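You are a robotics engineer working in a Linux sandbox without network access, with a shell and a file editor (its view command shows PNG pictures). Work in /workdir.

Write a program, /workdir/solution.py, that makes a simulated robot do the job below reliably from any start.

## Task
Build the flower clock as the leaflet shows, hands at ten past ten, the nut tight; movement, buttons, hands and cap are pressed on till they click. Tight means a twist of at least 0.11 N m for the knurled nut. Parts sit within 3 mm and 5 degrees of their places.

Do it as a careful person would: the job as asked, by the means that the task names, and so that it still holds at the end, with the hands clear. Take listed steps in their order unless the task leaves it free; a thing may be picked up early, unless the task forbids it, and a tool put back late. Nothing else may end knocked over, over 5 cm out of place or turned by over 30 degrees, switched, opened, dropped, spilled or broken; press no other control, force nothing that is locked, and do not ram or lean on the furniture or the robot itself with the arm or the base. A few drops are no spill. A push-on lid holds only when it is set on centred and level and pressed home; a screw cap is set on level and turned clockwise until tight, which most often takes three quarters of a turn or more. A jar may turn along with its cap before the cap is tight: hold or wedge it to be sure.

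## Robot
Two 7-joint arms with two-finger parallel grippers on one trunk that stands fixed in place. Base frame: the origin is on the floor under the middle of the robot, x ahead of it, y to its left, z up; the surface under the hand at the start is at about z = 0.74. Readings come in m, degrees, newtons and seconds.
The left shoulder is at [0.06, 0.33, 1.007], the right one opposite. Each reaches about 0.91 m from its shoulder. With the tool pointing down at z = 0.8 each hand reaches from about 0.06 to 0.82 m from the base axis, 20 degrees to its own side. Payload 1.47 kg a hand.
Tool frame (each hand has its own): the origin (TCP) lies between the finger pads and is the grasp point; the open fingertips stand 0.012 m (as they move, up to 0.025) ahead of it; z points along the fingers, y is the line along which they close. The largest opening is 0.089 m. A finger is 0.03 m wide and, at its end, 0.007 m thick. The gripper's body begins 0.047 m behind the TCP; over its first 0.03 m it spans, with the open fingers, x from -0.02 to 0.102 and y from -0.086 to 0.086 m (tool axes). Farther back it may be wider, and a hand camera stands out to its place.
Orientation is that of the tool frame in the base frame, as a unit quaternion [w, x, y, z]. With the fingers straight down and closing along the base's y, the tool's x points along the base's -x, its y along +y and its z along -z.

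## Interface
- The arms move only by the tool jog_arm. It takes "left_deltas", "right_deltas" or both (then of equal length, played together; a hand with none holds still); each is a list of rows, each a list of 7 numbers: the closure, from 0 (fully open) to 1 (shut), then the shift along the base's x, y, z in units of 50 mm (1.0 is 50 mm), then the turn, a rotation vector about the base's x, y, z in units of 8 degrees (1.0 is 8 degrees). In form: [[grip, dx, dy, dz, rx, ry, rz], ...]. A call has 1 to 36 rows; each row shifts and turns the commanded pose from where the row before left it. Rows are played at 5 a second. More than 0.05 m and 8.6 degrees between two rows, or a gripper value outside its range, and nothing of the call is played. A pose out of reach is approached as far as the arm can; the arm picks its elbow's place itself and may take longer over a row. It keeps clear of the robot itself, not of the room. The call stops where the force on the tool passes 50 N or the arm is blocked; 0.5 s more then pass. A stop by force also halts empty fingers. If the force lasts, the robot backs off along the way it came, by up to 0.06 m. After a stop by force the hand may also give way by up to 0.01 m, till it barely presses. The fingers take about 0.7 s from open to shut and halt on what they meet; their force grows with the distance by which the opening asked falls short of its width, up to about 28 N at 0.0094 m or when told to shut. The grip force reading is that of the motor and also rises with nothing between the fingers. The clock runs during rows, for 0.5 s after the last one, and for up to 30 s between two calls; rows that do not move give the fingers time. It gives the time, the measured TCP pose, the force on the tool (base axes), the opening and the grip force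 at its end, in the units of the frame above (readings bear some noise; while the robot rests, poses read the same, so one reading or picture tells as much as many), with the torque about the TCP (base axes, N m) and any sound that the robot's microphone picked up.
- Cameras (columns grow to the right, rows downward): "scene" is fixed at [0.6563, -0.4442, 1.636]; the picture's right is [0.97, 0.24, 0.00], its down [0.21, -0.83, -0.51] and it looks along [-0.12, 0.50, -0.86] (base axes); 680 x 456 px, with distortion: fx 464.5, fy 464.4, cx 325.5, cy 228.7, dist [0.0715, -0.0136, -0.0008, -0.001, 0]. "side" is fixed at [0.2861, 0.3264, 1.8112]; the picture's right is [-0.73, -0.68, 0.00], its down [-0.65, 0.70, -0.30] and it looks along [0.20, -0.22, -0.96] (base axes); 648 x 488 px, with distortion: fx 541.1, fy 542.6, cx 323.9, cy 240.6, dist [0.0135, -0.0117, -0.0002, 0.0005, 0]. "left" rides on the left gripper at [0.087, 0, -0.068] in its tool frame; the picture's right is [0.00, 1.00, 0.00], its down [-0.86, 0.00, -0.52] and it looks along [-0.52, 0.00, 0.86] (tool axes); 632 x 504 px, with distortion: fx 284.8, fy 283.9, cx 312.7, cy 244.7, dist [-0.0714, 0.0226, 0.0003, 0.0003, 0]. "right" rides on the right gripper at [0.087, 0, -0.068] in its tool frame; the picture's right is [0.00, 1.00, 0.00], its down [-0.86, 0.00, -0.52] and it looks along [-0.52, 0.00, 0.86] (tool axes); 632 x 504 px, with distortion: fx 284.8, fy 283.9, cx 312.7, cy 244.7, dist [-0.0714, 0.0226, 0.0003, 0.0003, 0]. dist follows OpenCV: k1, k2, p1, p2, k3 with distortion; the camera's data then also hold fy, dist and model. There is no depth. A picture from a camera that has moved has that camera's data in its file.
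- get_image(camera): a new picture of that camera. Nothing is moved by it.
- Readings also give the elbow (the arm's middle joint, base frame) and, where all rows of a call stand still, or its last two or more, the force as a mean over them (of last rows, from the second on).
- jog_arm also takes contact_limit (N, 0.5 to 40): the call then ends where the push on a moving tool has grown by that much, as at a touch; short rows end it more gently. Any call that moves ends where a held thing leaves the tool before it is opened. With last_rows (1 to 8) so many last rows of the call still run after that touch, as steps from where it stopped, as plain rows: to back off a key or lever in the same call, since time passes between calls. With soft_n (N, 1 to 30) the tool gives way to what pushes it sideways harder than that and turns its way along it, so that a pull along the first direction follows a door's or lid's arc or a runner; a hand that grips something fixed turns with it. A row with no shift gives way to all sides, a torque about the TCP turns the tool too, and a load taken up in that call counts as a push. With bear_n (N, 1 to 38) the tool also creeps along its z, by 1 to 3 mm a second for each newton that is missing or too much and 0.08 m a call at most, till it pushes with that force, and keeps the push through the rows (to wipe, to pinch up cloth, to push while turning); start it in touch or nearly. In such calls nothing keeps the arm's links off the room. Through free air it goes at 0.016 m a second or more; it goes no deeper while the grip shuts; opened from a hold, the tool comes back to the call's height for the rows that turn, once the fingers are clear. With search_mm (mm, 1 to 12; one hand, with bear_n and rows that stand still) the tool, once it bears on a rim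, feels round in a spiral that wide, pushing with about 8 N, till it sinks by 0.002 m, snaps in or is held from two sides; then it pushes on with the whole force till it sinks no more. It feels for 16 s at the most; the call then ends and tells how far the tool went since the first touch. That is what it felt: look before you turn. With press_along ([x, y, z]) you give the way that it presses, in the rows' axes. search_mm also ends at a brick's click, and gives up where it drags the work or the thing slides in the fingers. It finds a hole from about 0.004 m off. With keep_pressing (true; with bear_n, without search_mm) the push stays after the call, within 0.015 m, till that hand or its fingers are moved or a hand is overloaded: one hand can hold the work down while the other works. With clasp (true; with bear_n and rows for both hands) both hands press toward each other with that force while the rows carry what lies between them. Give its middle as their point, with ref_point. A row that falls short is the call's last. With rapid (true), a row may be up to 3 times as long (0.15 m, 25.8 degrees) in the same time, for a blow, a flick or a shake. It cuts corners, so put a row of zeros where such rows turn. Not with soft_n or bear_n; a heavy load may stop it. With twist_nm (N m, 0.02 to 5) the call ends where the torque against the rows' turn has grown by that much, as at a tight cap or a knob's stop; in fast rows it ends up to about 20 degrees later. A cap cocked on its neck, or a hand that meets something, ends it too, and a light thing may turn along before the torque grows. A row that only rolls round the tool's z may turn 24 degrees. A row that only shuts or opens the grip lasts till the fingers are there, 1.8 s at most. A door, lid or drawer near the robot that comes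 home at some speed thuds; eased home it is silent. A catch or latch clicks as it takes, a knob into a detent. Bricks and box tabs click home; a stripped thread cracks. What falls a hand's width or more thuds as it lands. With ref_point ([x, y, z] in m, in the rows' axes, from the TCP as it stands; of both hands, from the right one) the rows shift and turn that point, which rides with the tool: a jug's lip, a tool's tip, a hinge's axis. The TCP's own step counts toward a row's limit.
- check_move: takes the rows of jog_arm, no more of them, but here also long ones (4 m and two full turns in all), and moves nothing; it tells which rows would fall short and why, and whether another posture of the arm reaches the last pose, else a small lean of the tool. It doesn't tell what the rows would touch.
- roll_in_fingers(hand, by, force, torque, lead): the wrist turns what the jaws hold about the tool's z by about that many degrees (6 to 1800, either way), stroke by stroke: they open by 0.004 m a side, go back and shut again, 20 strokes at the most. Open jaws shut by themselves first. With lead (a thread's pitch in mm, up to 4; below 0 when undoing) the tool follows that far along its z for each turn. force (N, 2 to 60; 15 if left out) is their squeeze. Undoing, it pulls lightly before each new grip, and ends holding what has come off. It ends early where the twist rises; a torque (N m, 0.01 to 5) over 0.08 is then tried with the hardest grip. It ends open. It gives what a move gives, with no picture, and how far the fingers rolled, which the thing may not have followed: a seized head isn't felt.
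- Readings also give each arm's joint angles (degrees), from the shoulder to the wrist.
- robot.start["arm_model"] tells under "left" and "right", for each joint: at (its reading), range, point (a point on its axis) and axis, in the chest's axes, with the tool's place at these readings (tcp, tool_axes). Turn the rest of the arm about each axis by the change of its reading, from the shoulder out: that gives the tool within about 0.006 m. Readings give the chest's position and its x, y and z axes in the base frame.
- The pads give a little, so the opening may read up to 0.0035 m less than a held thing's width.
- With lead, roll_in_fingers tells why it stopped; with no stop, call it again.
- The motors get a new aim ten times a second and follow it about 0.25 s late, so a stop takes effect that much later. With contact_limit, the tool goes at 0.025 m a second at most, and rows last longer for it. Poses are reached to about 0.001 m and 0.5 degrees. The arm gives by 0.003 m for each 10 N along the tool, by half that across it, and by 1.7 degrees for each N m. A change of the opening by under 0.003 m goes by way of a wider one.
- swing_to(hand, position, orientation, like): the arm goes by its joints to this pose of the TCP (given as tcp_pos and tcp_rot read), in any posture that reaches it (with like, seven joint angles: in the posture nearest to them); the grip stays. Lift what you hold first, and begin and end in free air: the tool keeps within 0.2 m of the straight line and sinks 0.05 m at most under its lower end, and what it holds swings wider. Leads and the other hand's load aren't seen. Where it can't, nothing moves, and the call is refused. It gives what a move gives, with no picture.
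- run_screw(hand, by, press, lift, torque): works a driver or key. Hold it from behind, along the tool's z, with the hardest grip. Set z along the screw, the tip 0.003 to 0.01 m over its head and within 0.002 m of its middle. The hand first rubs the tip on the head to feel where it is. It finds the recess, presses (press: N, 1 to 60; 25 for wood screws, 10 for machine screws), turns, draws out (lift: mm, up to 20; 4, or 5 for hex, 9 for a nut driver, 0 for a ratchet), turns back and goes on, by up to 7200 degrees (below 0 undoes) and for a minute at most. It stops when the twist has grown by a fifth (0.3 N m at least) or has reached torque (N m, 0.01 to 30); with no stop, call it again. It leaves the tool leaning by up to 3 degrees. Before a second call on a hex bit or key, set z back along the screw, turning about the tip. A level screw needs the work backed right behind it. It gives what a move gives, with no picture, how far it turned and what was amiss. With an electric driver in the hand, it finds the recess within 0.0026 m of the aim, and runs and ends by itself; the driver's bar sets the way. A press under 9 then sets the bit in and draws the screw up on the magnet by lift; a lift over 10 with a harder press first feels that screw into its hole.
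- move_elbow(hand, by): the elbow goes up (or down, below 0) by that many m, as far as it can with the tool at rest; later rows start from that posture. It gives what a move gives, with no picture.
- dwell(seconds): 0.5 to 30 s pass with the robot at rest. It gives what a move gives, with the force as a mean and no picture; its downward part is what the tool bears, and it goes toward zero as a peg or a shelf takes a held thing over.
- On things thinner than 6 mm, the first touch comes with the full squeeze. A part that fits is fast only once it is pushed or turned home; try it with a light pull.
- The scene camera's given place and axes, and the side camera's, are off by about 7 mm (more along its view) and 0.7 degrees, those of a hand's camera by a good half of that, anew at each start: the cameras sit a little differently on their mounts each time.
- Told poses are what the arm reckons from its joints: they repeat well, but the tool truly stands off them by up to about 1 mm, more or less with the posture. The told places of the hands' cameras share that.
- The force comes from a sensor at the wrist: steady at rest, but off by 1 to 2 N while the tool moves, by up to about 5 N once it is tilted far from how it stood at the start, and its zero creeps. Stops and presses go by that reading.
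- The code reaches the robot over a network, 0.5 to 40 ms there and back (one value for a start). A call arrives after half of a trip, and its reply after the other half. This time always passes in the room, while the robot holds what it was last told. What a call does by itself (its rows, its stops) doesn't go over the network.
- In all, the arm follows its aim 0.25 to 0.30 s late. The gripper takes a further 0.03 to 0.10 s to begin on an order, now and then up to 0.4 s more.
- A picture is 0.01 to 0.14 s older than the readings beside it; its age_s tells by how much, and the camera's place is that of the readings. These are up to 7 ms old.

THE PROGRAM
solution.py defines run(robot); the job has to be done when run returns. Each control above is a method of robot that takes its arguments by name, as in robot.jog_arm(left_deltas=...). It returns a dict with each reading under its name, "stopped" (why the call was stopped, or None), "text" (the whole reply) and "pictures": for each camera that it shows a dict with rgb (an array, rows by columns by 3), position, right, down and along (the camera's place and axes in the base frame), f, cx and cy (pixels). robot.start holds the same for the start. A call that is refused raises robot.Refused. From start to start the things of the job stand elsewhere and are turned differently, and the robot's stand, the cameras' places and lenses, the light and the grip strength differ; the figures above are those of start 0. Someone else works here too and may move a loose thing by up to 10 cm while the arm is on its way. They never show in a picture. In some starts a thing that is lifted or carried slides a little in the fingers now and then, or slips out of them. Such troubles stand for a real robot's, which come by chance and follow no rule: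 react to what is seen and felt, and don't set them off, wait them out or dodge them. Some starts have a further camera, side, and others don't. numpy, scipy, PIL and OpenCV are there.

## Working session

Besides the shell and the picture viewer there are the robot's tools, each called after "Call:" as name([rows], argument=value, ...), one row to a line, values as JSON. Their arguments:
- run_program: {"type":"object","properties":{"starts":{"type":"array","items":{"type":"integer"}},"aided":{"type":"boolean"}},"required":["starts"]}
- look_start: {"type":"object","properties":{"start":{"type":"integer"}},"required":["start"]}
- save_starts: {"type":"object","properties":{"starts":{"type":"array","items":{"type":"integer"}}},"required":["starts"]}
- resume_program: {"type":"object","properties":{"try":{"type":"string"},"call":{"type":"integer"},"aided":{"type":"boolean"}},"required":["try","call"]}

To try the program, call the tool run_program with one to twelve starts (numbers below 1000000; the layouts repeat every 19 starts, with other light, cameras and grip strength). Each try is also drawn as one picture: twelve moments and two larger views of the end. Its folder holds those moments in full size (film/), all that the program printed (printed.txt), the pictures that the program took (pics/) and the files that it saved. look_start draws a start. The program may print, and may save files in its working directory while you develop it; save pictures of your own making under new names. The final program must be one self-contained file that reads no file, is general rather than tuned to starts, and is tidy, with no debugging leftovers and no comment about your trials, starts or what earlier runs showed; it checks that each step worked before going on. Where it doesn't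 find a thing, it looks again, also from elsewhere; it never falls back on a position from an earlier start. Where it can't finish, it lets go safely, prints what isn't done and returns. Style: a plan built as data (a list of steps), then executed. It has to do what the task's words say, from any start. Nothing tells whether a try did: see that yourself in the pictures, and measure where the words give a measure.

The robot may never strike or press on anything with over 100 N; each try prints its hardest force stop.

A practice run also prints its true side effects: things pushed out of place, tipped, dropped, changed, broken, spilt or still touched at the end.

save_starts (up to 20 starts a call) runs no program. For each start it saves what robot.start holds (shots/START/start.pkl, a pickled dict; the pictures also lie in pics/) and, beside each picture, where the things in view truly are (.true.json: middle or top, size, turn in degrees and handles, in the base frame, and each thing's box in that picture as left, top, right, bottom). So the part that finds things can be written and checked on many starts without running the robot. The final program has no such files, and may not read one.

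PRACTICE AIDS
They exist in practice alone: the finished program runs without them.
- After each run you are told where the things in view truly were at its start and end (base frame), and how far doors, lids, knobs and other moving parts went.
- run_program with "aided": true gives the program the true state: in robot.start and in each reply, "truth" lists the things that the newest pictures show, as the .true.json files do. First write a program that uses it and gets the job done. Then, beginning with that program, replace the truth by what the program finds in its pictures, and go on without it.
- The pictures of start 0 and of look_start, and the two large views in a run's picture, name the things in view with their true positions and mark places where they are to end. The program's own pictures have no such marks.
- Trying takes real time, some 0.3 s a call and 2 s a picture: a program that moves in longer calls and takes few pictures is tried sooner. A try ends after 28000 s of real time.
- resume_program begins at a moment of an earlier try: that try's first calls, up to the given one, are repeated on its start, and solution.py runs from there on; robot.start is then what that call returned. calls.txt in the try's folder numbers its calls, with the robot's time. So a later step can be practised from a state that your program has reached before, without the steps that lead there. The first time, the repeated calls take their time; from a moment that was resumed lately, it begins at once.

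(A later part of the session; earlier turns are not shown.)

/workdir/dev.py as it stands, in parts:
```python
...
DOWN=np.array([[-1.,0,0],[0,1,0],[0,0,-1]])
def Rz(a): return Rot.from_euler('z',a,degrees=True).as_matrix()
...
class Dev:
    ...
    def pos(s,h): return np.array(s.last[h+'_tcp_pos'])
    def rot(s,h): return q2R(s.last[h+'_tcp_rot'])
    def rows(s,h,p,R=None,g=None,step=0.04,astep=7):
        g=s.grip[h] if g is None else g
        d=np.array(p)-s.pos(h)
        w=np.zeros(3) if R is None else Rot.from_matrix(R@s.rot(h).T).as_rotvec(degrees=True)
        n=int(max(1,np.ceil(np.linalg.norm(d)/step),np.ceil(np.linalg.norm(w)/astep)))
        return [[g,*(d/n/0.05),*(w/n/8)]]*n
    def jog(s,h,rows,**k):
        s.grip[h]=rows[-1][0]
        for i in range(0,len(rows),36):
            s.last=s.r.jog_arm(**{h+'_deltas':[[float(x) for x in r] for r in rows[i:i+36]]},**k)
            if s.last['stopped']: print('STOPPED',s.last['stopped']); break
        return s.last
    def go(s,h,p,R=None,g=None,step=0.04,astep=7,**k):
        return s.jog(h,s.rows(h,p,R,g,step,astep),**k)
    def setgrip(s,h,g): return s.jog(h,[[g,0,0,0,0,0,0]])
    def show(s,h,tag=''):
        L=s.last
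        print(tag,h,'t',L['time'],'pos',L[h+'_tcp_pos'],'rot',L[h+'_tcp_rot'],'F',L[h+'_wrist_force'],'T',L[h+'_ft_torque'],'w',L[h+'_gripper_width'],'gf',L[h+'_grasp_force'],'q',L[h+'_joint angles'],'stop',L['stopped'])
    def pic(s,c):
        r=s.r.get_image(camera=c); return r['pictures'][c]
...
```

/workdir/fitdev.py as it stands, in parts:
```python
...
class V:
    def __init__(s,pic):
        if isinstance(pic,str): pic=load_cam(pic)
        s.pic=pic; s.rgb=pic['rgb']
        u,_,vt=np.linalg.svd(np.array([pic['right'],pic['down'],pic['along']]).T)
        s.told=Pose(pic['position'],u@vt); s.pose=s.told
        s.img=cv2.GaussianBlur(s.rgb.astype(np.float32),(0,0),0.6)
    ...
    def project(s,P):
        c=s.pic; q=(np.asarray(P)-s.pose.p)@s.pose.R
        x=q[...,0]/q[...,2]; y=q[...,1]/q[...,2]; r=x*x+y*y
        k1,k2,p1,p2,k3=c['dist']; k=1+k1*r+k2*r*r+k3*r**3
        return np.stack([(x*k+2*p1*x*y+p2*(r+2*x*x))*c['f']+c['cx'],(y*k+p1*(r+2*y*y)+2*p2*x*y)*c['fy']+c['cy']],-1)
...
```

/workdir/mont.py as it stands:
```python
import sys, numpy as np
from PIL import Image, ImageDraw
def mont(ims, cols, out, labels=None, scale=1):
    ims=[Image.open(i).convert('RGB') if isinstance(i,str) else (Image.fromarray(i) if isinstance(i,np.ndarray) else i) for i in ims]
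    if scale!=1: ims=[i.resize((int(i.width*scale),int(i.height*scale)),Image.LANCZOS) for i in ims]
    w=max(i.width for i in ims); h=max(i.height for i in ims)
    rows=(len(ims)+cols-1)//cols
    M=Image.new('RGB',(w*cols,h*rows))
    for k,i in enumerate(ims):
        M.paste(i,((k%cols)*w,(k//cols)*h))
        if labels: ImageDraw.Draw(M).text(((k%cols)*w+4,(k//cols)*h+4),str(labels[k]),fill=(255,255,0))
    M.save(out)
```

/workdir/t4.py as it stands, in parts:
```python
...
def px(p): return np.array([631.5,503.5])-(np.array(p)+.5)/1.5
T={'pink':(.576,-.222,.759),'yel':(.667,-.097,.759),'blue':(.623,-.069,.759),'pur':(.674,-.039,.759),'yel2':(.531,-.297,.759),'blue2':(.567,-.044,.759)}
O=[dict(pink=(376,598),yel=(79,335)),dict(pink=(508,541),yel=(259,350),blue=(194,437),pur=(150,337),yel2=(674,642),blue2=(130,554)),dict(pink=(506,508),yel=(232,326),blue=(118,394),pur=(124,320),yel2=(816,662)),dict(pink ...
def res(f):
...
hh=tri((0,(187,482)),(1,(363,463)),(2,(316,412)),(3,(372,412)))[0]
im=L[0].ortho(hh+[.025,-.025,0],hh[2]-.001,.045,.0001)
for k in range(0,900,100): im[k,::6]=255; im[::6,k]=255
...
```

View /workdir/v/a.png

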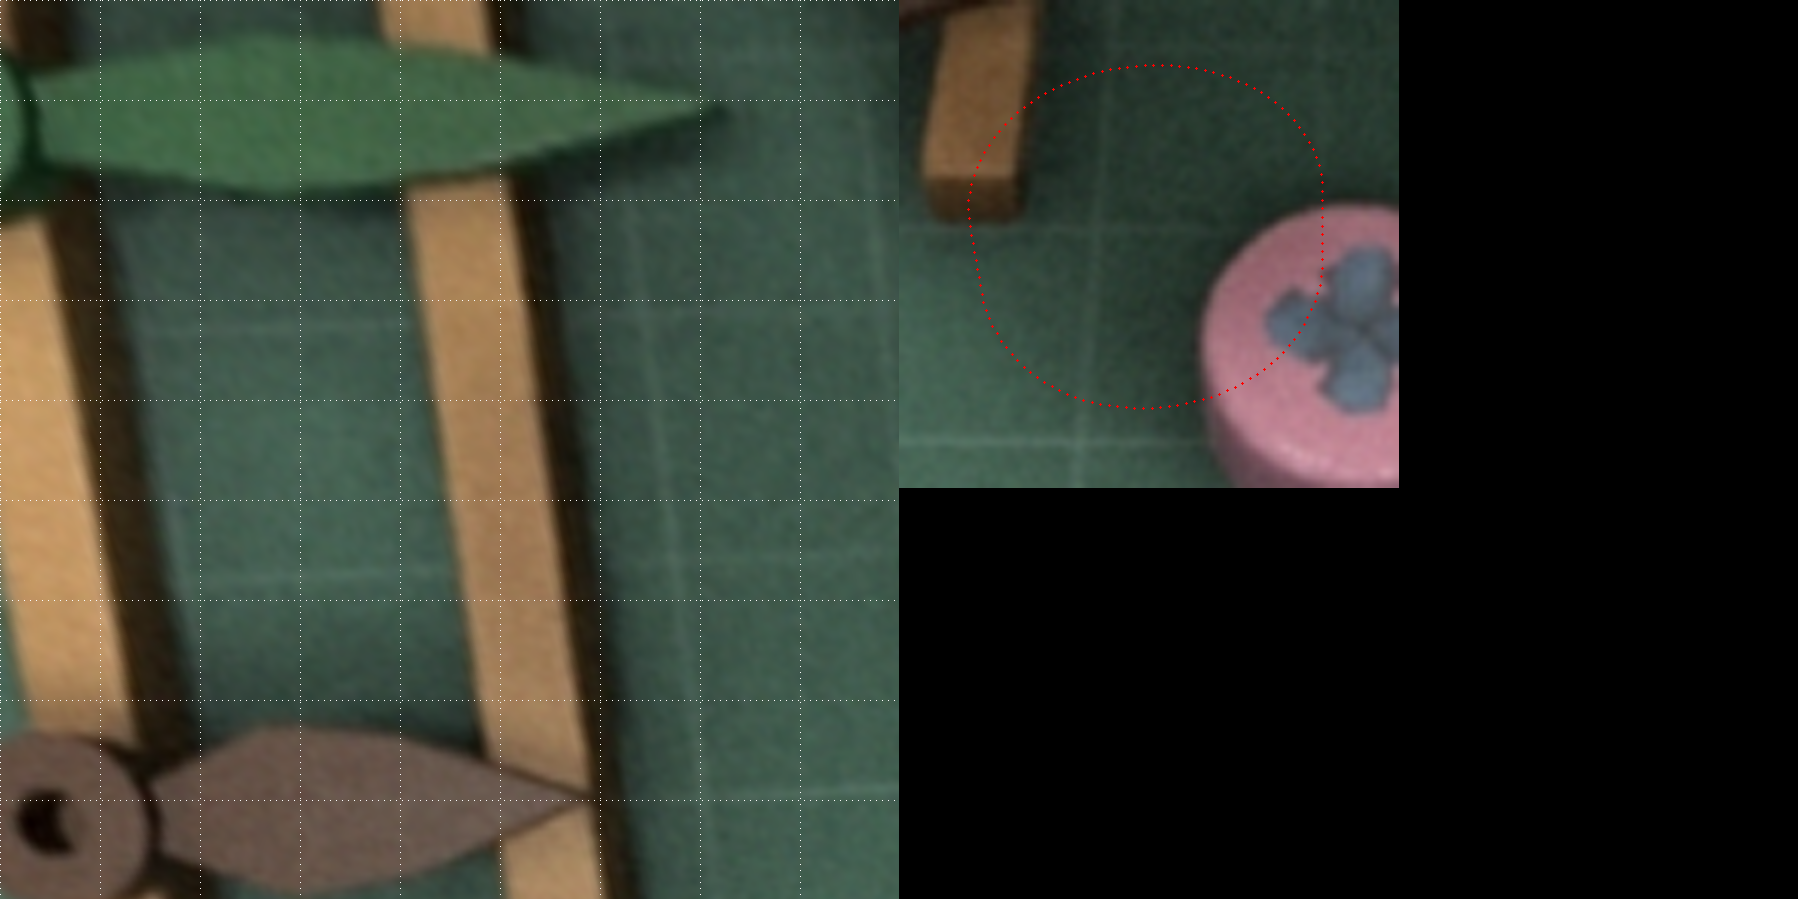

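```bash
cd /workdir; head -7 t4.py > t5.py; cat >> t5.py <<'E'
for v,o in zip(L,O):
    print(v.pose.p,v.pose.R[:,2],v.pic['age_s'],{k:(v.project(np.array(T[k]))-px(p)).round(0).tolist() for k,p in o.items()})
E
python3 t5.py; head -4 runs/003_start0/printed.txt | cut -c1-200; head -12 runs/003_start0/calls.txt
```

```text
[ 0.6068 -0.261   0.9133] [ 0.2586  0.0005 -0.966 ] 0.047 {'pink': [9.0, 3.0], 'yel': [4.0, -5.0]}
[ 0.6119 -0.2146  0.9672] [ 0.1732  0.0024 -0.9849] 0.021 {'pink': [9.0, 1.0], 'yel': [7.0, -2.0], 'blue': [4.0, -1.0], 'pur': [4.0, -3.0], 'yel2': [11.0, 4.0], 'blue2': [2.0, -0.0]}
[ 0.5073 -0.2195  0.8817] [ 0.7064 -0.0005 -0.7078] 0.047 {'pink': [14.0, 1.0], 'yel': [7.0, -5.0], 'blue': [4.0, -4.0], 'pur': [5.0, -4.0], 'yel2': [23.0, 1.0]}
[ 0.5553 -0.301   0.9252] [ 0.4871  0.5178 -0.7033] 0.048 {'pink': [8.0, -1.0], 'yel': [6.0, -3.0], 'blue': [5.0, -3.0], 'pur': [6.0, -3.0], 'yel2': [-195.0, -141.0], 'blue2': [3.0, -3.0]}
[ 0.673 -0.26   0.825] right t 5.9 pos [0.672, -0.261, 0.8237] rot [-0.14, 0.0, 0.99, -0.001] F [-0.2, -0.1, -0.6] T [0.02, 0.01, -0.01] w 0.0888 gf 0.1 q [7.2, 52.9, -2.4, 59.7, 3.4, 83.5, -175.5] st
[ 0.674 -0.17   0.82 ] right t 9.8 pos [0.6692, -0.2145, 0.8724] rot [-0.183, 0.001, 0.983, 0.001] F [-0.2, -0.3, 0.0] T [0.05, -0.02, -0.02] w 0.0888 gf 0.1 q [9.2, 71.1, 0.1, 19.0, 3.6, 110.8, -170.
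[ 0.609 -0.22   0.836] right t 13.4 pos [0.6086, -0.2194, 0.836] rot [0.12, 0.0, 0.993, 0.0] F [0.0, 0.1, 0.5] T [-0.01, 0.01, 0.0] w 0.0888 gf 0.0 q [12.0, 19.2, -0.1, 120.0, -6.1, 27.5, -163.0] stop
[ 0.64  -0.234  0.839] right t 17.3 pos [0.6254, -0.2279, 0.88] rot [0.113, -0.393, 0.911, 0.049] F [-0.3, 0.0, 0.1] T [0.01, -0.05, 0.0] w 0.0888 gf 0.1 q [-54.0, 93.6, 106.0, 105.9, -90.3, 92.3, -17
1 0.8 s jog_arm
2 4.2 s jog_arm
3 5.9 s jog_arm
4 6.0 s get_image
5 7.8 s jog_arm
6 8.8 s jog_arm
7 9.8 s jog_arm
8 9.8 s get_image
9 10.6 s jog_arm
10 12.4 s jog_arm
11 13.4 s jog_arm
12 13.4 s get_image
```

```bash
cd /workdir; sed -i 's/,yel2=(110,656)//' t4.py; sed -i 's/hh+\[.025,-.025,0\]/hh+[.025,-.028,0]/' t4.py; python3 t4.py
```

```text
[ 0.0067 -0.0011  0.0024 -0.1693 -0.0876 -0.4398 -0.0002  0.      0.0015] 0.7329913970784879
n 1266 med 0.15451689135091845 in0.5 0.9052132701421801
fx 0.00562 0.00014 | fy -0.0014 0.00014 | fz 0.0038 0.00012 | rx -0.05244 0.02881 | ry 0.07407 0.03195 | rz -0.43714 0.0331 | bz 0.74982 9e-05 | bR 11.89277 0.0198 | bH 10.23478 0.12218 | bf 0.44897 0.12307 | pinkx 0.57519 7e-05 | pinky -0.22224 9e-05 | yelx 0.66597 9e-05 | yely -0.09758 0.00013 | bluex 0.62214 9e-05 | bluey -0.06967 0.00013 | purx 0.67304 0.00011 | pury -0.03978 0.00016 | yel2x 0.5303 0.00011 | yel2y -0.29676 0.00014 | blue2x 0.5663 0.00011 | blue2y -0.04469 0.00013 | 
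hour hole [ 0.6111 -0.1552  0.763 ] [0.1 0.6 0.1 0.7]
hour tip [ 0.6108 -0.1951  0.7611] [0.8 1.6 2.2 1.3]
min hole [ 0.6632 -0.155   0.7625] [0.1 0.4 0.4 0.3]
min tip [ 0.6633 -0.2117  0.7596] [0.6 0.8 1.3 1.4]
mov corner [ 0.6241 -0.2307  0.7653] [0.1 0.6 1.9 1. ]
mov corner [ 0.6224 -0.2843  0.7675] [2.5 0.9 2.7 4.1]
mov corner [ 0.6768 -0.2881  0.7659] [0.8 0.2 0.7 0.9]
shaft tip [ 0.6511 -0.259   0.7992] [0.2 0.6 0.6 0.7]
tab [ 0.6915 -0.2532  0.7612] [0.7 0.3 0.4 1. ]
tab [ 0.6902 -0.2691  0.7628] [0.7 0.3 0.3]
rack [ 0.5916 -0.1519  0.7572] [0.6 0.8 1.7 1.2]
rack [ 0.5917 -0.1946  0.7575] [0.7 0.9 0.9 0.7]
rack [ 0.6859 -0.194   0.7567] [0.4 0.1 0.3 0.4]
```

View /workdir/v/a.png

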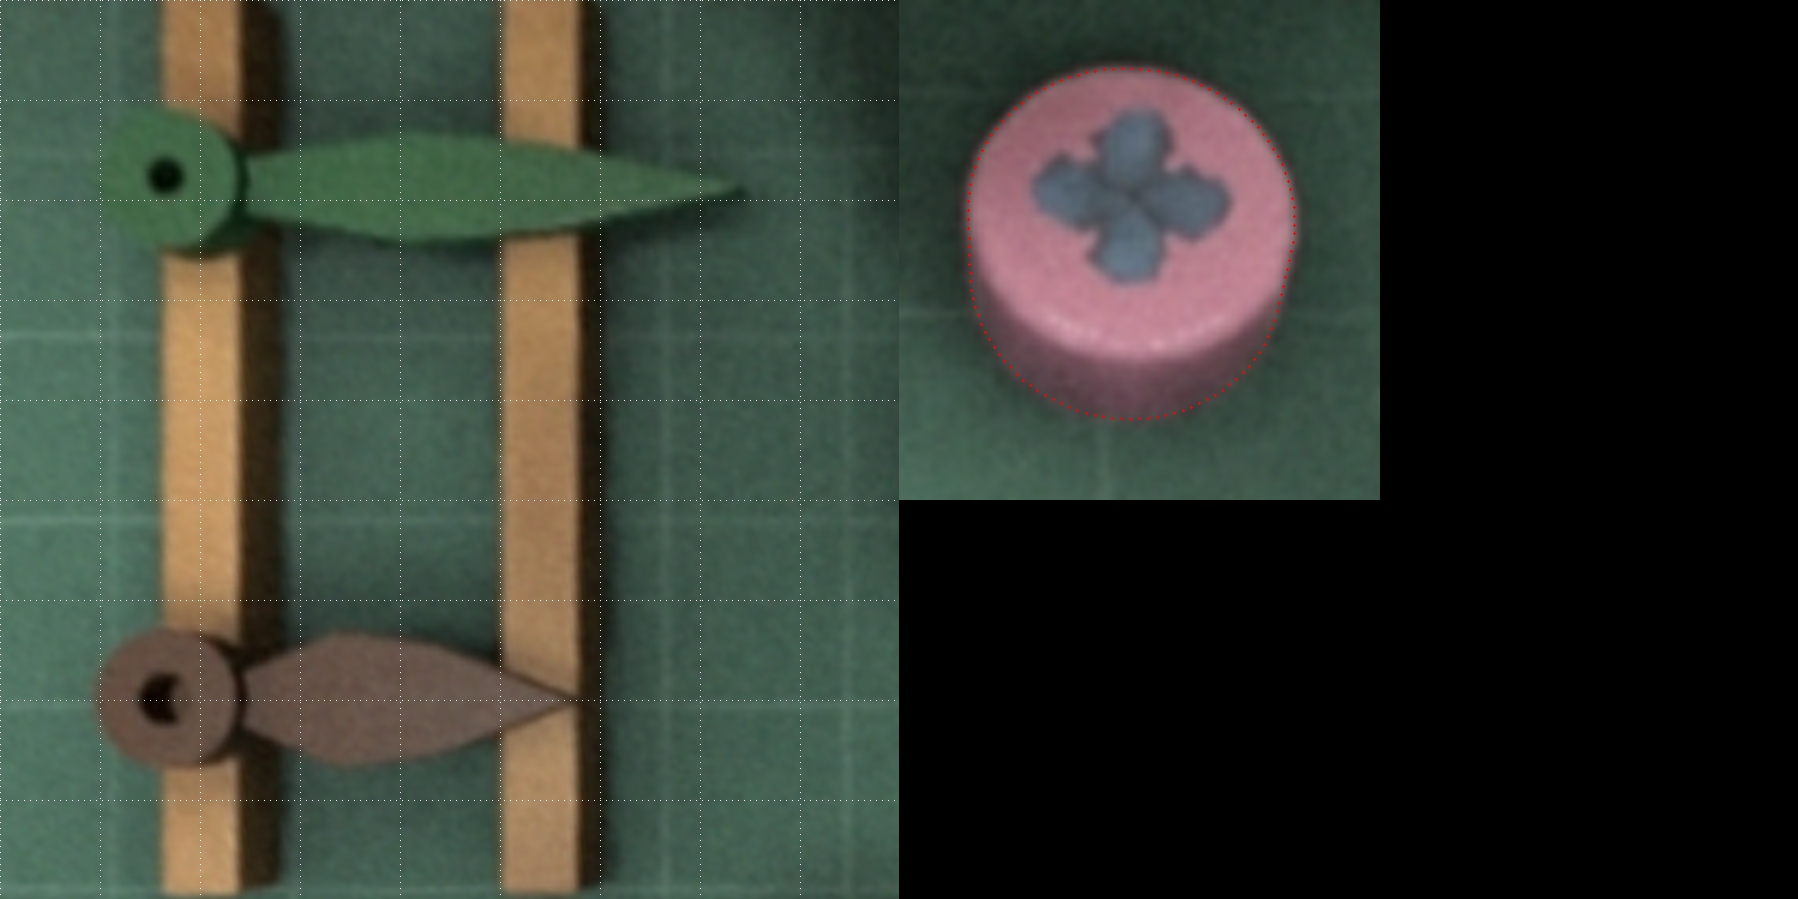

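```bash
cd /workdir
cat > solution.py <<'E'
import sys; sys.path.insert(0,'/workdir')
import os, numpy as np
from dev import *
np.set_printoptions(precision=2,suppress=True,linewidth=200)
def run(robot):
    d=Dev(robot); h='right'
    R=Rz(-90)@DOWN
    d.go(h,[0.50,-0.10,0.90],R); d.show(h)
    def rep(tag):
        c=d.pic(h); print(tag,'tcp',d.pos(h)*1000,'cam-tcp',(c['position']-d.pos(h)-R@[.0864,0,-.068])*1000,'axes',np.array(c['along'])*1000,d.last[h+'_tcp_rot'],d.last[h+'_joint angles'])
    rep('0')
    d.last=robot.dwell(seconds=1); rep('dwell')
    for v in ([.3,0,0],[.3,0,0],[0,.3,0],[0,-.3,0],[-1,0,0],[0,0,-2],[0,0,-20],[0,0,0],[0,0,20],[50,0,0],[0,0,0],[-50,0,0]):
        d.jog(h,[[0,*(np.array(v)/50),0,0,0]]); rep(str(v))
    for g in (0.25,0.5,0.7,0.85,1.0):
        d.setgrip(h,g); print(g,d.last[h+'_gripper_width'],d.last[h+'_grasp_force'],d.last['time']); d.pic(h)
    d.go(h,[0.50,-0.10,0.785],R); d.show(h)
    d.go(h,[0.50,-0.10,0.765],R,step=0.001,contact_limit=3); print(d.last['text']); rep('touch')
    d.jog(h,[[1,0,0,0,0,0,0]]*3); d.show(h)
    d.jog(h,[[1,0,0,-.02,0,0,0]]+[[1,0,0,0,0,0,0]]*2); d.show(h)
    d.jog(h,[[1,0,0,-.02,0,0,0]]+[[1,0,0,0,0,0,0]]*2); d.show(h)
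    d.jog(h,[[1,0,0,0,0,0,0]]*3); d.show(h)
    d.jog(h,[[1,0,0,.2,0,0,0]]+[[1,0,0,0,0,0,0]]*2); d.show(h)
    d.jog(h,[[1,0,0,0,0,0,0]]*10,bear_n=10); print(d.last['text'])
    d.jog(h,[[1,0,0,0,0,0,0]]*3); d.show(h)
    print(robot.check_move(right_deltas=[[1,8,0,0,0,0,0]]))
E
```

```text
(no output)
```

Call:
run_program(starts=[0])

```text
start 0: the program ran to its end; ended at 34 s after 49 calls; force stops 0; side effects: flower clock board is still touched; picture: runs/004_start0/film.png
truly, at the start (base frame, m): rubber washer middle [0.432, 0.265, 0.758], turned -90.0 degrees; brass washer middle [0.492, 0.265, 0.758], turned -90.0 degrees; clock dial middle [0.552, 0.42, 0.774], turned -55.0 degrees; clock movement middle [0.658, -0.259, 0.774], turned -93.0 degrees; knurled nut middle [0.552, 0.265, 0.753], turned -90.0 degrees; purple flower button middle [0.674, -0.039, 0.754], turned -77.0 degrees; yellow flower button middle [0.667, -0.097, 0.754], turned 104.0 degrees; pink flower button middle [0.394, 0.033, 0.754], turned -69.0 degrees; blue flower button middle [0.567, -0.044, 0.754], turned -13.0 degrees; purple flower button middle [0.46, -0.256, 0.754], turned 133.0 degrees; yellow flower button middle [0.531, -0.297, 0.754], turned 160.0 degrees; pink flower button middle [0.401, -0.023, 0.754], turned 151.0 degrees; blue flower button middle [0.623, -0.069, 0.754], turned -20.0 degrees; purple flower button middle [0.401, -0.199, 0.754], turned -38.0 degrees; yellow flower button middle [0.485, -0.186, 0.754], turned 83.0 degrees; pink flower button middle [0.576, -0.222, 0.754], turned -10.0 degrees
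truly, at the end (base frame, m): rubber washer middle [0.432, 0.265, 0.758], turned -90.0 degrees; brass washer middle [0.492, 0.265, 0.758], turned -90.0 degrees; clock dial middle [0.552, 0.42, 0.774], turned -55.0 degrees; clock movement middle [0.658, -0.259, 0.774], turned -93.0 degrees; knurled nut middle [0.552, 0.265, 0.753], turned -90.0 degrees; purple flower button middle [0.674, -0.039, 0.754], turned -77.0 degrees; yellow flower button middle [0.667, -0.097, 0.754], turned 104.0 degrees; pink flower button middle [0.394, 0.033, 0.754], turned -69.0 degrees; blue flower button middle [0.567, -0.044, 0.754], turned -13.0 degrees; purple flower button middle [0.46, -0.256, 0.754], turned 133.0 degrees; yellow flower button middle [0.531, -0.297, 0.754], turned 160.0 degrees; pink flower button middle [0.401, -0.023, 0.754], turned 151.0 degrees; blue flower button middle [0.623, -0.069, 0.754], turned -20.0 degrees; purple flower button middle [0.401, -0.199, 0.754], turned -38.0 degrees; yellow flower button middle [0.485, -0.186, 0.754], turned 83.0 degrees; pink flower button middle [0.576, -0.222, 0.754], turned -10.0 degrees
am-tcp [-1.  -0.5  1.3] axes [  -2.5 -509.9 -860.2] [-0.003, 0.707, 0.707, 0.002] [38.9, 23.1, -11.5, 122.4, 8.5, 35.1, -68.7]
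 right t 25.2 pos [0.5002, -0.0999, 0.7734] rot [-0.003, 0.707, 0.707, 0.002] F [-0.3, 0.0, 0.4] T [0.01, -0.03, 0.0] w 0.0 gf 23.4 q [38.9, 23.1, -11.5, 122.4, 8.5, 35.1, -68.7] stop None
 right t 26.3 pos [0.5003, -0.0998, 0.7734] rot [-0.003, 0.707, 0.707, 0.001] F [-0.8, -0.4, 2.6] T [0.0, -0.02, -0.01] w 0.0 gf 21.6 q [39.0, 23.2, -11.5, 122.4, 8.4, 35.2, -68.6] stop None
 right t 27.5 pos [0.5003, -0.0998, 0.7733] rot [-0.003, 0.707, 0.707, 0.001] F [-1.9, -0.9, 5.0] T [-0.05, 0.0, -0.03] w 0.0 gf 22.2 q [39.0, 23.2, -11.6, 122.3, 8.4, 35.2, -68.5] stop None
 right t 28.6 pos [0.5003, -0.0998, 0.7733] rot [-0.002, 0.707, 0.707, 0.001] F [-2.0, -0.9, 4.9] T [-0.05, -0.02, -0.03] w 0.0 gf 21.8 q [39.0, 23.2, -11.6, 122.3, 8.4, 35.2, -68.5] stop None
 right t 29.8 pos [0.5, -0.1003, 0.7811] rot [-0.003, 0.707, 0.707, 0.002] F [-0.3, -0.3, -0.2] T [0.05, -0.04, 0.0] w 0.0 gf 22.9 q [39.0, 22.1, -11.6, 122.4, 8.1, 36.1, -68.3] stop None
time: 32.4
left_tcp_pos: [0.5688, 0.3275, 0.9974]
left_tcp_rot: [0.002, -0.002, 1.0, 0.0]
left_wrist_force: [-0.2, -0.1, 0.1]
left_mean force: [-0.25, -0.05, 0.03]
left_ft_torque: [0.01, -0.03, 0.0]
left_gripper_width: 0.0888
left_grasp_force: 0.1
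left_joint angles: [111.2, -48.6, -83.4, 100.8, -48.2, 87.7, -146.2]
left_elbow: [0.1871, 0.5119, 1.2051]
right_tcp_pos: [0.5001, -0.0999, 0.7737]
right_tcp_rot: [-0.002, 0.708, 0.706, 0.0]
right_wrist_force: [-5.0, -2.4, 11.2]
right_mean force: [-3.79, -1.93, 8.42]
right_ft_torque: [-0.19, 0.07, -0.06]
right_gripper_width: 0.0
right_grasp_force: 21.7
right_joint angles: [38.8, 23.2, -11.4, 122.2, 8.1, 35.3, -68.2]
right_elbow: [0.1931, -0.236, 1.256]
right joints allow a turn about the tool's z of: [280.0, -150.0]
chest position: [-0.0004, 0.0001, 1.0071]
chest axes: [[1.0, 0.0, 0.0003], [0.0, 1.0, 0.0], [-0.0003, 0.0, 1.0]]
 right t 33.5 pos [0.5001, -0.0999, 0.7737] rot [-0.002, 0.708, 0.706, 0.0] F [-5.0, -2.5, 11.2] T [-0.18, 0.08, -0.05] w 0.0 gf 21.7 q [38.8, 23.2, -11.4, 122.2, 8.1, 35.3, -68.2] stop None
{'stopped': None, 'text': 'right hand would fall short: row 1 (row 1: the arm is stretched; short by 0.152 m and 0.0 degrees; no clear posture reaches the last pose from here)', 'right hand would fall short': 'row 1 (row 1: the arm is stretched; short by 0.152 m and 0.0 degrees; no clear posture reaches the last pose from here)', 'pictures': {}}
```

```bash
cd /workdir; grep -v '^left\|^chest' runs/004_start0/printed.txt | cut -c1-330 | head -40
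```

```text
 right t 3.2 pos [0.4993, -0.1012, 0.9008] rot [0.0, 0.708, 0.706, -0.001] F [-0.3, -0.3, -0.1] T [0.04, -0.06, 0.01] w 0.0888 gf 0.2 q [39.8, 9.3, -12.8, 117.2, 2.4, 53.9, -64.1] stop None
0 tcp [ 499.3 -101.2  900.8] cam-tcp [-1.   0.2  0.2] axes [  -3.8 -517.5 -855.7] [0.0, 0.708, 0.706, -0.001] [39.8, 9.3, -12.8, 117.2, 2.4, 53.9, -64.1]
dwell tcp [ 499.1 -101.2  900.4] cam-tcp [-1.1  0.2  0.1] axes [  -1.8 -517.7 -855.6] [0.0, 0.707, 0.707, -0.001] [39.8, 9.3, -12.8, 117.3, 2.4, 53.8, -64.2]
[0.3, 0, 0] tcp [ 499.1 -101.2  900.4] cam-tcp [-1.1  0.2  0.1] axes [  -1.7 -517.7 -855.6] [0.0, 0.707, 0.707, -0.001] [39.8, 9.3, -12.8, 117.3, 2.4, 53.8, -64.2]
[0.3, 0, 0] tcp [ 500.3 -101.   900.3] cam-tcp [-1.6  0.3  0.3] axes [  -1.8 -517.4 -855.7] [0.0, 0.707, 0.707, -0.001] [39.8, 9.5, -12.8, 117.1, 2.5, 53.8, -64.3]
[0, 0.3, 0] tcp [ 500.2 -101.   900.3] cam-tcp [-1.6  0.4  0.2] axes [  -1.7 -517.5 -855.7] [0.0, 0.707, 0.707, -0.001] [39.8, 9.5, -12.8, 117.1, 2.5, 53.8, -64.3]
[0, -0.3, 0] tcp [ 500.2 -101.   900.3] cam-tcp [-1.6  0.4  0.2] axes [  -1.7 -517.4 -855.7] [0.0, 0.707, 0.707, -0.001] [39.8, 9.5, -12.8, 117.1, 2.5, 53.8, -64.3]
[-1, 0, 0] tcp [ 499.  -101.   900.4] cam-tcp [-1.3  0.3  0.3] axes [  -1.6 -517.8 -855.6] [0.001, 0.707, 0.707, -0.001] [39.8, 9.3, -12.7, 117.3, 2.4, 53.8, -64.2]
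[0, 0, -2] tcp [ 498.9 -101.   898.4] cam-tcp [-1.3  0.1  0.1] axes [  -2.3 -517.6 -855.7] [0.0, 0.707, 0.707, -0.001] [39.8, 9.4, -12.7, 117.5, 2.5, 53.5, -64.2]
[0, 0, -20] tcp [ 499.3 -101.   878.6] cam-tcp [-1.  -0.1  0.4] axes [  -1.9 -517.6 -855.6] [0.0, 0.707, 0.707, -0.001] [39.5, 11.2, -12.4, 118.8, 3.0, 50.4, -64.6]
[0, 0, 0] tcp [ 499.  -101.   878.5] cam-tcp [-1.1 -0.1  0.4] axes [  -1.7 -517.6 -855.7] [0.0, 0.707, 0.707, -0.001] [39.5, 11.1, -12.4, 118.9, 3.0, 50.4, -64.6]
[0, 0, 20] tcp [ 499.4 -101.   899. ] cam-tcp [-1.7  0.1  0.3] axes [  -0.6 -517.4 -855.8] [0.001, 0.707, 0.707, -0.001] [39.4, 9.4, -12.3, 117.5, 2.4, 53.4, -64.2]
[50, 0, 0] tcp [ 548.5 -101.1  897.8] cam-tcp [-1.2  0.2  0.3] axes [  -3.3 -518.2 -855.3] [0.0, 0.707, 0.707, -0.003] [36.5, 17.6, -12.5, 106.6, 4.4, 56.5, -67.9]
[0, 0, 0] tcp [ 548.6 -101.   897.9] cam-tcp [-1.3  0.3  0.2] axes [  -1.8 -517.7 -855.5] [0.0, 0.707, 0.707, -0.001] [36.5, 17.6, -12.5, 106.7, 4.4, 56.4, -67.9]
[-50, 0, 0] tcp [ 498.5 -101.   898.4] cam-tcp [-1.6  0.4  0.1] axes [  -0.1 -517.4 -855.8] [0.001, 0.707, 0.707, -0.001] [38.8, 9.3, -11.6, 117.7, 2.2, 53.3, -64.0]
0.25 0.0668 0.1 15.5
0.5 0.0441 0.0 16.7
0.7 0.0269 0.1 17.6
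0.85 0.0128 0.1 18.6
1.0 0.0 22.5 19.6
 right t 20.8 pos [0.4998, -0.0997, 0.7846] rot [0.001, 0.706, 0.708, -0.002] F [-0.4, -0.2, -0.2] T [0.03, -0.08, 0.01] w 0.0 gf 22.3 q [39.8, 21.8, -12.3, 122.1, 7.3, 36.9, -67.6] stop None
STOPPED stopped in row 13 (right hand): the force on the tool changed by as much as was asked; the commanded pose now lies on the row's line, as far along as the tool got
time: 24.0
right_tcp_pos: [0.5002, -0.0998, 0.7734]
right_tcp_rot: [-0.003, 0.707, 0.707, 0.002]
right_wrist_force: [-0.3, 0.0, 0.2]
right_ft_torque: [0.03, -0.06, 0.0]
right_gripper_width: 0.0
right_grasp_force: 22.3
right_joint angles: [38.9, 23.1, -11.5, 122.4, 8.5, 35.1, -68.7]
right_elbow: [0.193, -0.2362, 1.256]
right joints allow a turn about the tool's z of: [280.0, -150.0]
stopped in row 13 (right hand): the force on the tool changed by as much as was asked; the commanded pose now lies on the row's line, as far along as the tool got
touch tcp [500.2 -99.8 773.4] cam-tcp [-1.  -0.5  1.3] axes [  -2.5 -509.9 -860.2] [-0.003, 0.707, 0.707, 0.002] [38.9, 23.1, -11.5, 122.4, 8.5, 35.1, -68.7]
 right t 25.2 pos [0.5002, -0.0999, 0.7734] rot [-0.003, 0.707, 0.707, 0.002] F [-0.3, 0.0, 0.4] T [0.01, -0.03, 0.0] w 0.0 gf 23.4 q [38.9, 23.1, -11.5, 122.4, 8.5, 35.1, -68.7] stop None
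 right t 26.3 pos [0.5003, -0.0998, 0.7734] rot [-0.003, 0.707, 0.707, 0.001] F [-0.8, -0.4, 2.6] T [0.0, -0.02, -0.01] w 0.0 gf 21.6 q [39.0, 23.2, -11.5, 122.4, 8.4, 35.2, -68.6] stop None
 right t 27.5 pos [0.5003, -0.0998, 0.7733] rot [-0.003, 0.707, 0.707, 0.001] F [-1.9, -0.9, 5.0] T [-0.05, 0.0, -0.03] w 0.0 gf 22.2 q [39.0, 23.2, -11.6, 122.3, 8.4, 35.2, -68.5] stop None
 right t 28.6 pos [0.5003, -0.0998, 0.7733] rot [-0.002, 0.707, 0.707, 0.001] F [-2.0, -0.9, 4.9] T [-0.05, -0.02, -0.03] w 0.0 gf 21.8 q [39.0, 23.2, -11.6, 122.3, 8.4, 35.2, -68.5] stop None
 right t 29.8 pos [0.5, -0.1003, 0.7811] rot [-0.003, 0.707, 0.707, 0.002] F [-0.3, -0.3, -0.2] T [0.05, -0.04, 0.0] w 0.0 gf 22.9 q [39.0, 22.1, -11.6, 122.4, 8.1, 36.1, -68.3] stop None
time: 32.4
```

```bash
cd /workdir
cat >> dev.py <<'E'
    def extra(s):
        L=s.last
        return [l for l in L['text'].split('\n') if not l.startswith(('left_','right_','time','chest','left joints','right joints'))]
    def br(s,h,tag):
        L=s.last
        print(f"{tag:12s} t{L['time']:.0f}",np.round(np.array(L[h+'_tcp_pos'])*1000,1).tolist(),'F',L[h+'_wrist_force'],'T',L[h+'_ft_torque'],'w',round(L[h+'_gripper_width']*1000,1),'gf',L[h+'_grasp_force'],'q7',L[h+'_joint angles'][6],[x[:200] for x in s.extra()] or '')
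    def still(s,h,n=2): return [[s.grip[h],0,0,0,0,0,0]]*n
    def fine(s,h,p,R,n=2):
        for i in range(n):
            s.jog(h,s.rows(h,p,R,step=0.015)+s.still(h))
    def width(s,h,w): s.setgrip(h,float(np.clip(1-w/0.0888,0,1)))
    def turn_to(s,h,p,y0,y1):
        n=int(np.ceil(abs(y1-y0)/90)); p0=s.pos(h)
        for k in range(1,n+1): s.go(h,p0+(np.array(p)-p0)*k/n,Rz(y0+(y1-y0)*k/n)@DOWN)
def tip(w):
    a=np.arcsin((.035465-(.0888-w)/2)/.055); return .012+.055*np.cos(a)-.042039
E
cat > solution.py <<'E'
import sys; sys.path.insert(0,'/workdir')
import os, time, numpy as np
from dev import *
def pick(d,h,xy,ztip,R,w,wo):
    z=ztip+tip(w)
    d.go(h,[*xy,z+0.05],R,g=1-wo/0.0888); d.fine(h,[*xy,z+0.03],R,1); d.pic(h)
    d.fine(h,[*xy,z],R); d.br(h,'at')
    d.setgrip(h,1); d.br(h,'shut'); d.pic(h)
    d.go(h,[*xy,z+0.07],R,step=0.015); d.br(h,'lift'); d.pic(h)
def run(robot):
    t0=time.time()
    d=Dev(robot); h='right'
    d.go('left',[0.45,0.45,1.0])
    d.turn_to(h,[0.6,-0.26,0.92],0,-183)
    R=Rz(-183)@DOWN
    pick(d,h,(0.6523,-0.2592),0.749+0.007,R,0.056,0.075)
    R=Rz(-180)@DOWN; C=(0.5424,0.1193); z=0.749+0.007+tip(0.056)+0.010
    d.go(h,[*C,z+0.06],R); d.fine(h,[*C,z+0.025],R); d.pic(h)
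    d.fine(h,[*C,z+0.008],R); d.pic(h); d.br(h,'hover')
    d.go(h,[*C,z-0.005],R,step=0.001,contact_limit=3); d.br(h,'touch'); d.pic(h)
    for f in (5,10,15,20,28):
        d.jog(h,d.still(h,5),bear_n=f); d.br(h,f'bear{f}')
        if 'click' in d.last['text']: break
    d.pic(h); d.width(h,0.07); d.br(h,'open')
    d.go(h,[*C,0.9],R); d.pic(h)
    d.turn_to(h,[0.45,-0.3,0.95],-180,-90)
    print('real',time.time()-t0)
    h='left'; R=DOWN
    d.go(h,[0.45,0.3,0.9],R)
    off=np.array([0.0007,0.0011])
    pick(d,h,np.array([0.432,0.265])+off,0.757-0.0005+.001,R,0.026,0.040)
    C=np.array([0.542,0.12])+off; z=0.775+tip(0.026)+0.001
    d.go(h,[*C,z+0.065],R); d.fine(h,[*C,z+0.045],R); d.pic(h); d.fine(h,[*C,z+0.037],R); d.pic(h)
    d.go(h,[*C,z-0.005],R,step=0.002,contact_limit=2); d.br(h,'touch'); d.pic(h)
    d.width(h,0.036); d.go(h,[*C,0.9],R); d.pic(h)
    print('real',time.time()-t0)
E
```

```text
(no output)
```

Call:
run_program(starts=[0])

```text
start 0: the program ran to its end; ended at 66 s after 54 calls; force stops 0; side effects: none; picture: runs/005_start0/film.png
truly, at the start (base frame, m): rubber washer middle [0.432, 0.265, 0.758], turned -90.0 degrees; brass washer middle [0.492, 0.265, 0.758], turned -90.0 degrees; clock dial middle [0.552, 0.42, 0.774], turned -55.0 degrees; clock movement middle [0.658, -0.259, 0.774], turned -93.0 degrees; knurled nut middle [0.552, 0.265, 0.753], turned -90.0 degrees; purple flower button middle [0.674, -0.039, 0.754], turned -77.0 degrees; yellow flower button middle [0.667, -0.097, 0.754], turned 104.0 degrees; pink flower button middle [0.394, 0.033, 0.754], turned -69.0 degrees; blue flower button middle [0.567, -0.044, 0.754], turned -13.0 degrees; purple flower button middle [0.46,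 -0.256, 0.754], turned 133.0 degrees; yellow flower button middle [0.531, -0.297, 0.754], turned 160.0 degrees; pink flower button middle [0.401, -0.023, 0.754], turned 151.0 degrees; blue flower button middle [0.623, -0.069, 0.754], turned -20.0 degrees; purple flower button middle [0.401, -0.199, 0.754], turned -38.0 degrees; yellow flower button middle [0.485, -0.186, 0.754], turned 83.0 degrees; pink flower button middle [0.576, -0.222, 0.754], turned -10.0 degrees
truly, at the end (base frame, m): rubber washer middle [0.538, 0.103, 0.775], turned 68.0 degrees; brass washer middle [0.492, 0.27, 0.758], turned -90.0 degrees; clock dial middle [0.552, 0.424, 0.774], turned -55.0 degrees; clock movement middle [0.548, 0.125, 0.783], turned -90.0 degrees; knurled nut middle [0.552, 0.269, 0.753], turned -90.0 degrees; purple flower button middle [0.673, -0.035, 0.754], turned -77.0 degrees; yellow flower button middle [0.666, -0.093, 0.754], turned 104.0 degrees; pink flower button middle [0.393, 0.038, 0.754], turned -69.0 degrees; blue flower button middle [0.566, -0.04, 0.754], turned -13.0 degrees; purple flower button middle [0.458, -0.251, 0.754], turned 133.0 degrees; yellow flower button middle [0.529, -0.293, 0.754], turned 160.0 degrees; pink flower button middle [0.4, -0.018, 0.754], turned 151.0 degrees; blue flower button middle [0.622, -0.065, 0.754], turned -20.0 degrees; purple flower button middle [0.399, -0.194, 0.754], turned -38.0 degrees; yellow flower button middle [0.484, -0.181, 0.754], turned 82.0 degrees; pink flower button middle [0.574, -0.218, 0.754], turned -10.0 degrees
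at           t16 [651.8, -259.5, 776.5] F [0.0, 0.0, 0.0] T [0.01, -0.01, -0.01] w 74.8 gf 0.0 q7 -0.5 
shut         t17 [652.3, -259.6, 776.5] F [-0.3, 0.0, -0.2] T [-0.01, -0.08, -0.01] w 56.1 gf 28.3 q7 -0.6 
lift         t19 [651.8, -259.2, 848.3] F [-0.2, 0.2, -0.5] T [-0.04, -0.03, 0.0] w 56.1 gf 27.7 q7 1.4 
hover        t28 [543.5, 118.5, 796.0] F [-0.2, 0.0, -0.4] T [0.0, -0.04, -0.01] w 56.1 gf 28.0 q7 36.4 
STOPPED stopped in row 14 (right hand): the force on the tool changed by as much as was asked; the commanded pose now lies on the row's line, as far along as the tool got
touch        t32 [542.3, 120.0, 785.7] F [0.2, 0.1, 0.8] T [0.03, -0.05, 0.01] w 56.1 gf 27.8 q7 36.6 ["stopped in row 14 (right hand): the force on the tool changed by as much as was asked; the commanded pose now lies on the row's line, as far along as the tool got"]
bear5        t33 [542.5, 120.1, 785.5] F [-0.1, -0.8, 4.2] T [0.04, -0.06, 0.0] w 56.1 gf 27.5 q7 36.6 
bear10       t35 [543.0, 120.4, 785.1] F [-2.9, -3.2, 10.3] T [-0.08, 0.09, 0.02] w 56.1 gf 28.4 q7 36.6 
bear15       t36 [543.0, 120.5, 785.1] F [-5.2, -5.5, 15.0] T [-0.13, 0.19, 0.02] w 56.1 gf 27.8 q7 36.6 
bear20       t38 [543.2, 121.1, 785.0] F [-7.6, -6.1, 20.3] T [-0.25, 0.25, -0.01] w 56.1 gf 27.6 q7 36.6 
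bear28       t40 [543.2, 121.1, 785.0] F [-9.4, -8.4, 27.3] T [-0.34, 0.35, -0.01] w 56.1 gf 27.7 q7 36.6 
open         t42 [543.4, 120.9, 785.7] F [-0.3, -0.2, -0.1] T [0.03, -0.04, 0.01] w 69.9 gf 0.0 q7 36.7 
real 66.8447368144989
at           t53 [432.9, 266.3, 782.4] F [-0.1, 0.1, 0.0] T [-0.02, -0.01, 0.0] w 39.7 gf 0.0 q7 -123.9 
shut         t54 [432.8, 263.4, 783.8] F [-0.7, -5.0, 2.9] T [-0.14, 0.01, -0.01] w 2.1 gf 24.4 q7 -123.7 
lift         t56 [432.5, 268.4, 851.1] F [-0.1, 0.1, -0.1] T [-0.02, -0.01, 0.0] w 2.1 gf 24.6 q7 -127.8 
STOPPED stopped in row 4 (left hand): the force on the tool changed by as much as was asked; the commanded pose now lies on the row's line, as far along as the tool got
touch        t64 [543.3, 120.4, 833.3] F [0.0, 0.2, 1.0] T [0.0, 0.01, 0.0] w 2.1 gf 24.5 q7 -120.9 ["stopped in row 4 (left hand): the force on the tool changed by as much as was asked; the commanded pose now lies on the row's line, as far along as the tool got"]
real 104.66669058799744
```

```bash
cd /workdir; ls runs; head -8 runs/005_start0/printed.txt | cut -c1-300; ls runs/005_start0/pics/*.png | tr '\n' ' ' | sed 's/runs.005_start0.pics.//g'; tail -1 runs/005_start0/calls.txt
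```

```text
002_start0
003_start0
004_start0
005_start0
at           t16 [651.8, -259.5, 776.5] F [0.0, 0.0, 0.0] T [0.01, -0.01, -0.01] w 74.8 gf 0.0 q7 -0.5 
shut         t17 [652.3, -259.6, 776.5] F [-0.3, 0.0, -0.2] T [-0.01, -0.08, -0.01] w 56.1 gf 28.3 q7 -0.6 
lift         t19 [651.8, -259.2, 848.3] F [-0.2, 0.2, -0.5] T [-0.04, -0.03, 0.0] w 56.1 gf 27.7 q7 1.4 
hover        t28 [543.5, 118.5, 796.0] F [-0.2, 0.0, -0.4] T [0.0, -0.04, -0.01] w 56.1 gf 28.0 q7 36.4 
STOPPED stopped in row 14 (right hand): the force on the tool changed by as much as was asked; the commanded pose now lies on the row's line, as far along as the tool got
touch        t32 [542.3, 120.0, 785.7] F [0.2, 0.1, 0.8] T [0.03, -0.05, 0.01] w 56.1 gf 27.8 q7 36.6 ["stopped in row 14 (right hand): the force on the tool changed by as much as was asked; the commanded pose now lies on the row's line, as far along as the tool got"]
bear5        t33 [542.5, 120.1, 785.5] F [-0.1, -0.8, 4.2] T [0.04, -0.06, 0.0] w 56.1 gf 27.5 q7 36.6 
bear10       t35 [543.0, 120.4, 785.1] F [-2.9, -3.2, 10.3] T [-0.08, 0.09, 0.02] w 56.1 gf 28.4 q7 36.6 
000_left.png 000_right.png 000_scene.png 000_side.png 009_right.png 014_right.png 016_right.png 021_right.png 024_right.png 027_right.png 034_right.png 037_right.png 043_left.png 048_left.png 050_left.png 055_left.png 058_left.png 061_left.png 064_left.png 54 65.8 s get_image
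```

```bash
cd /workdir; python3 -c "
from mont import *
P='runs/005_start0/pics/'
n=['024_right','027_right','034_right','037_right','043_left','048_left']
mont([Image.open(P+f+'.png').rotate(180) for f in n],3,'v/a.png',n)
"
```

```text
(no output)
```

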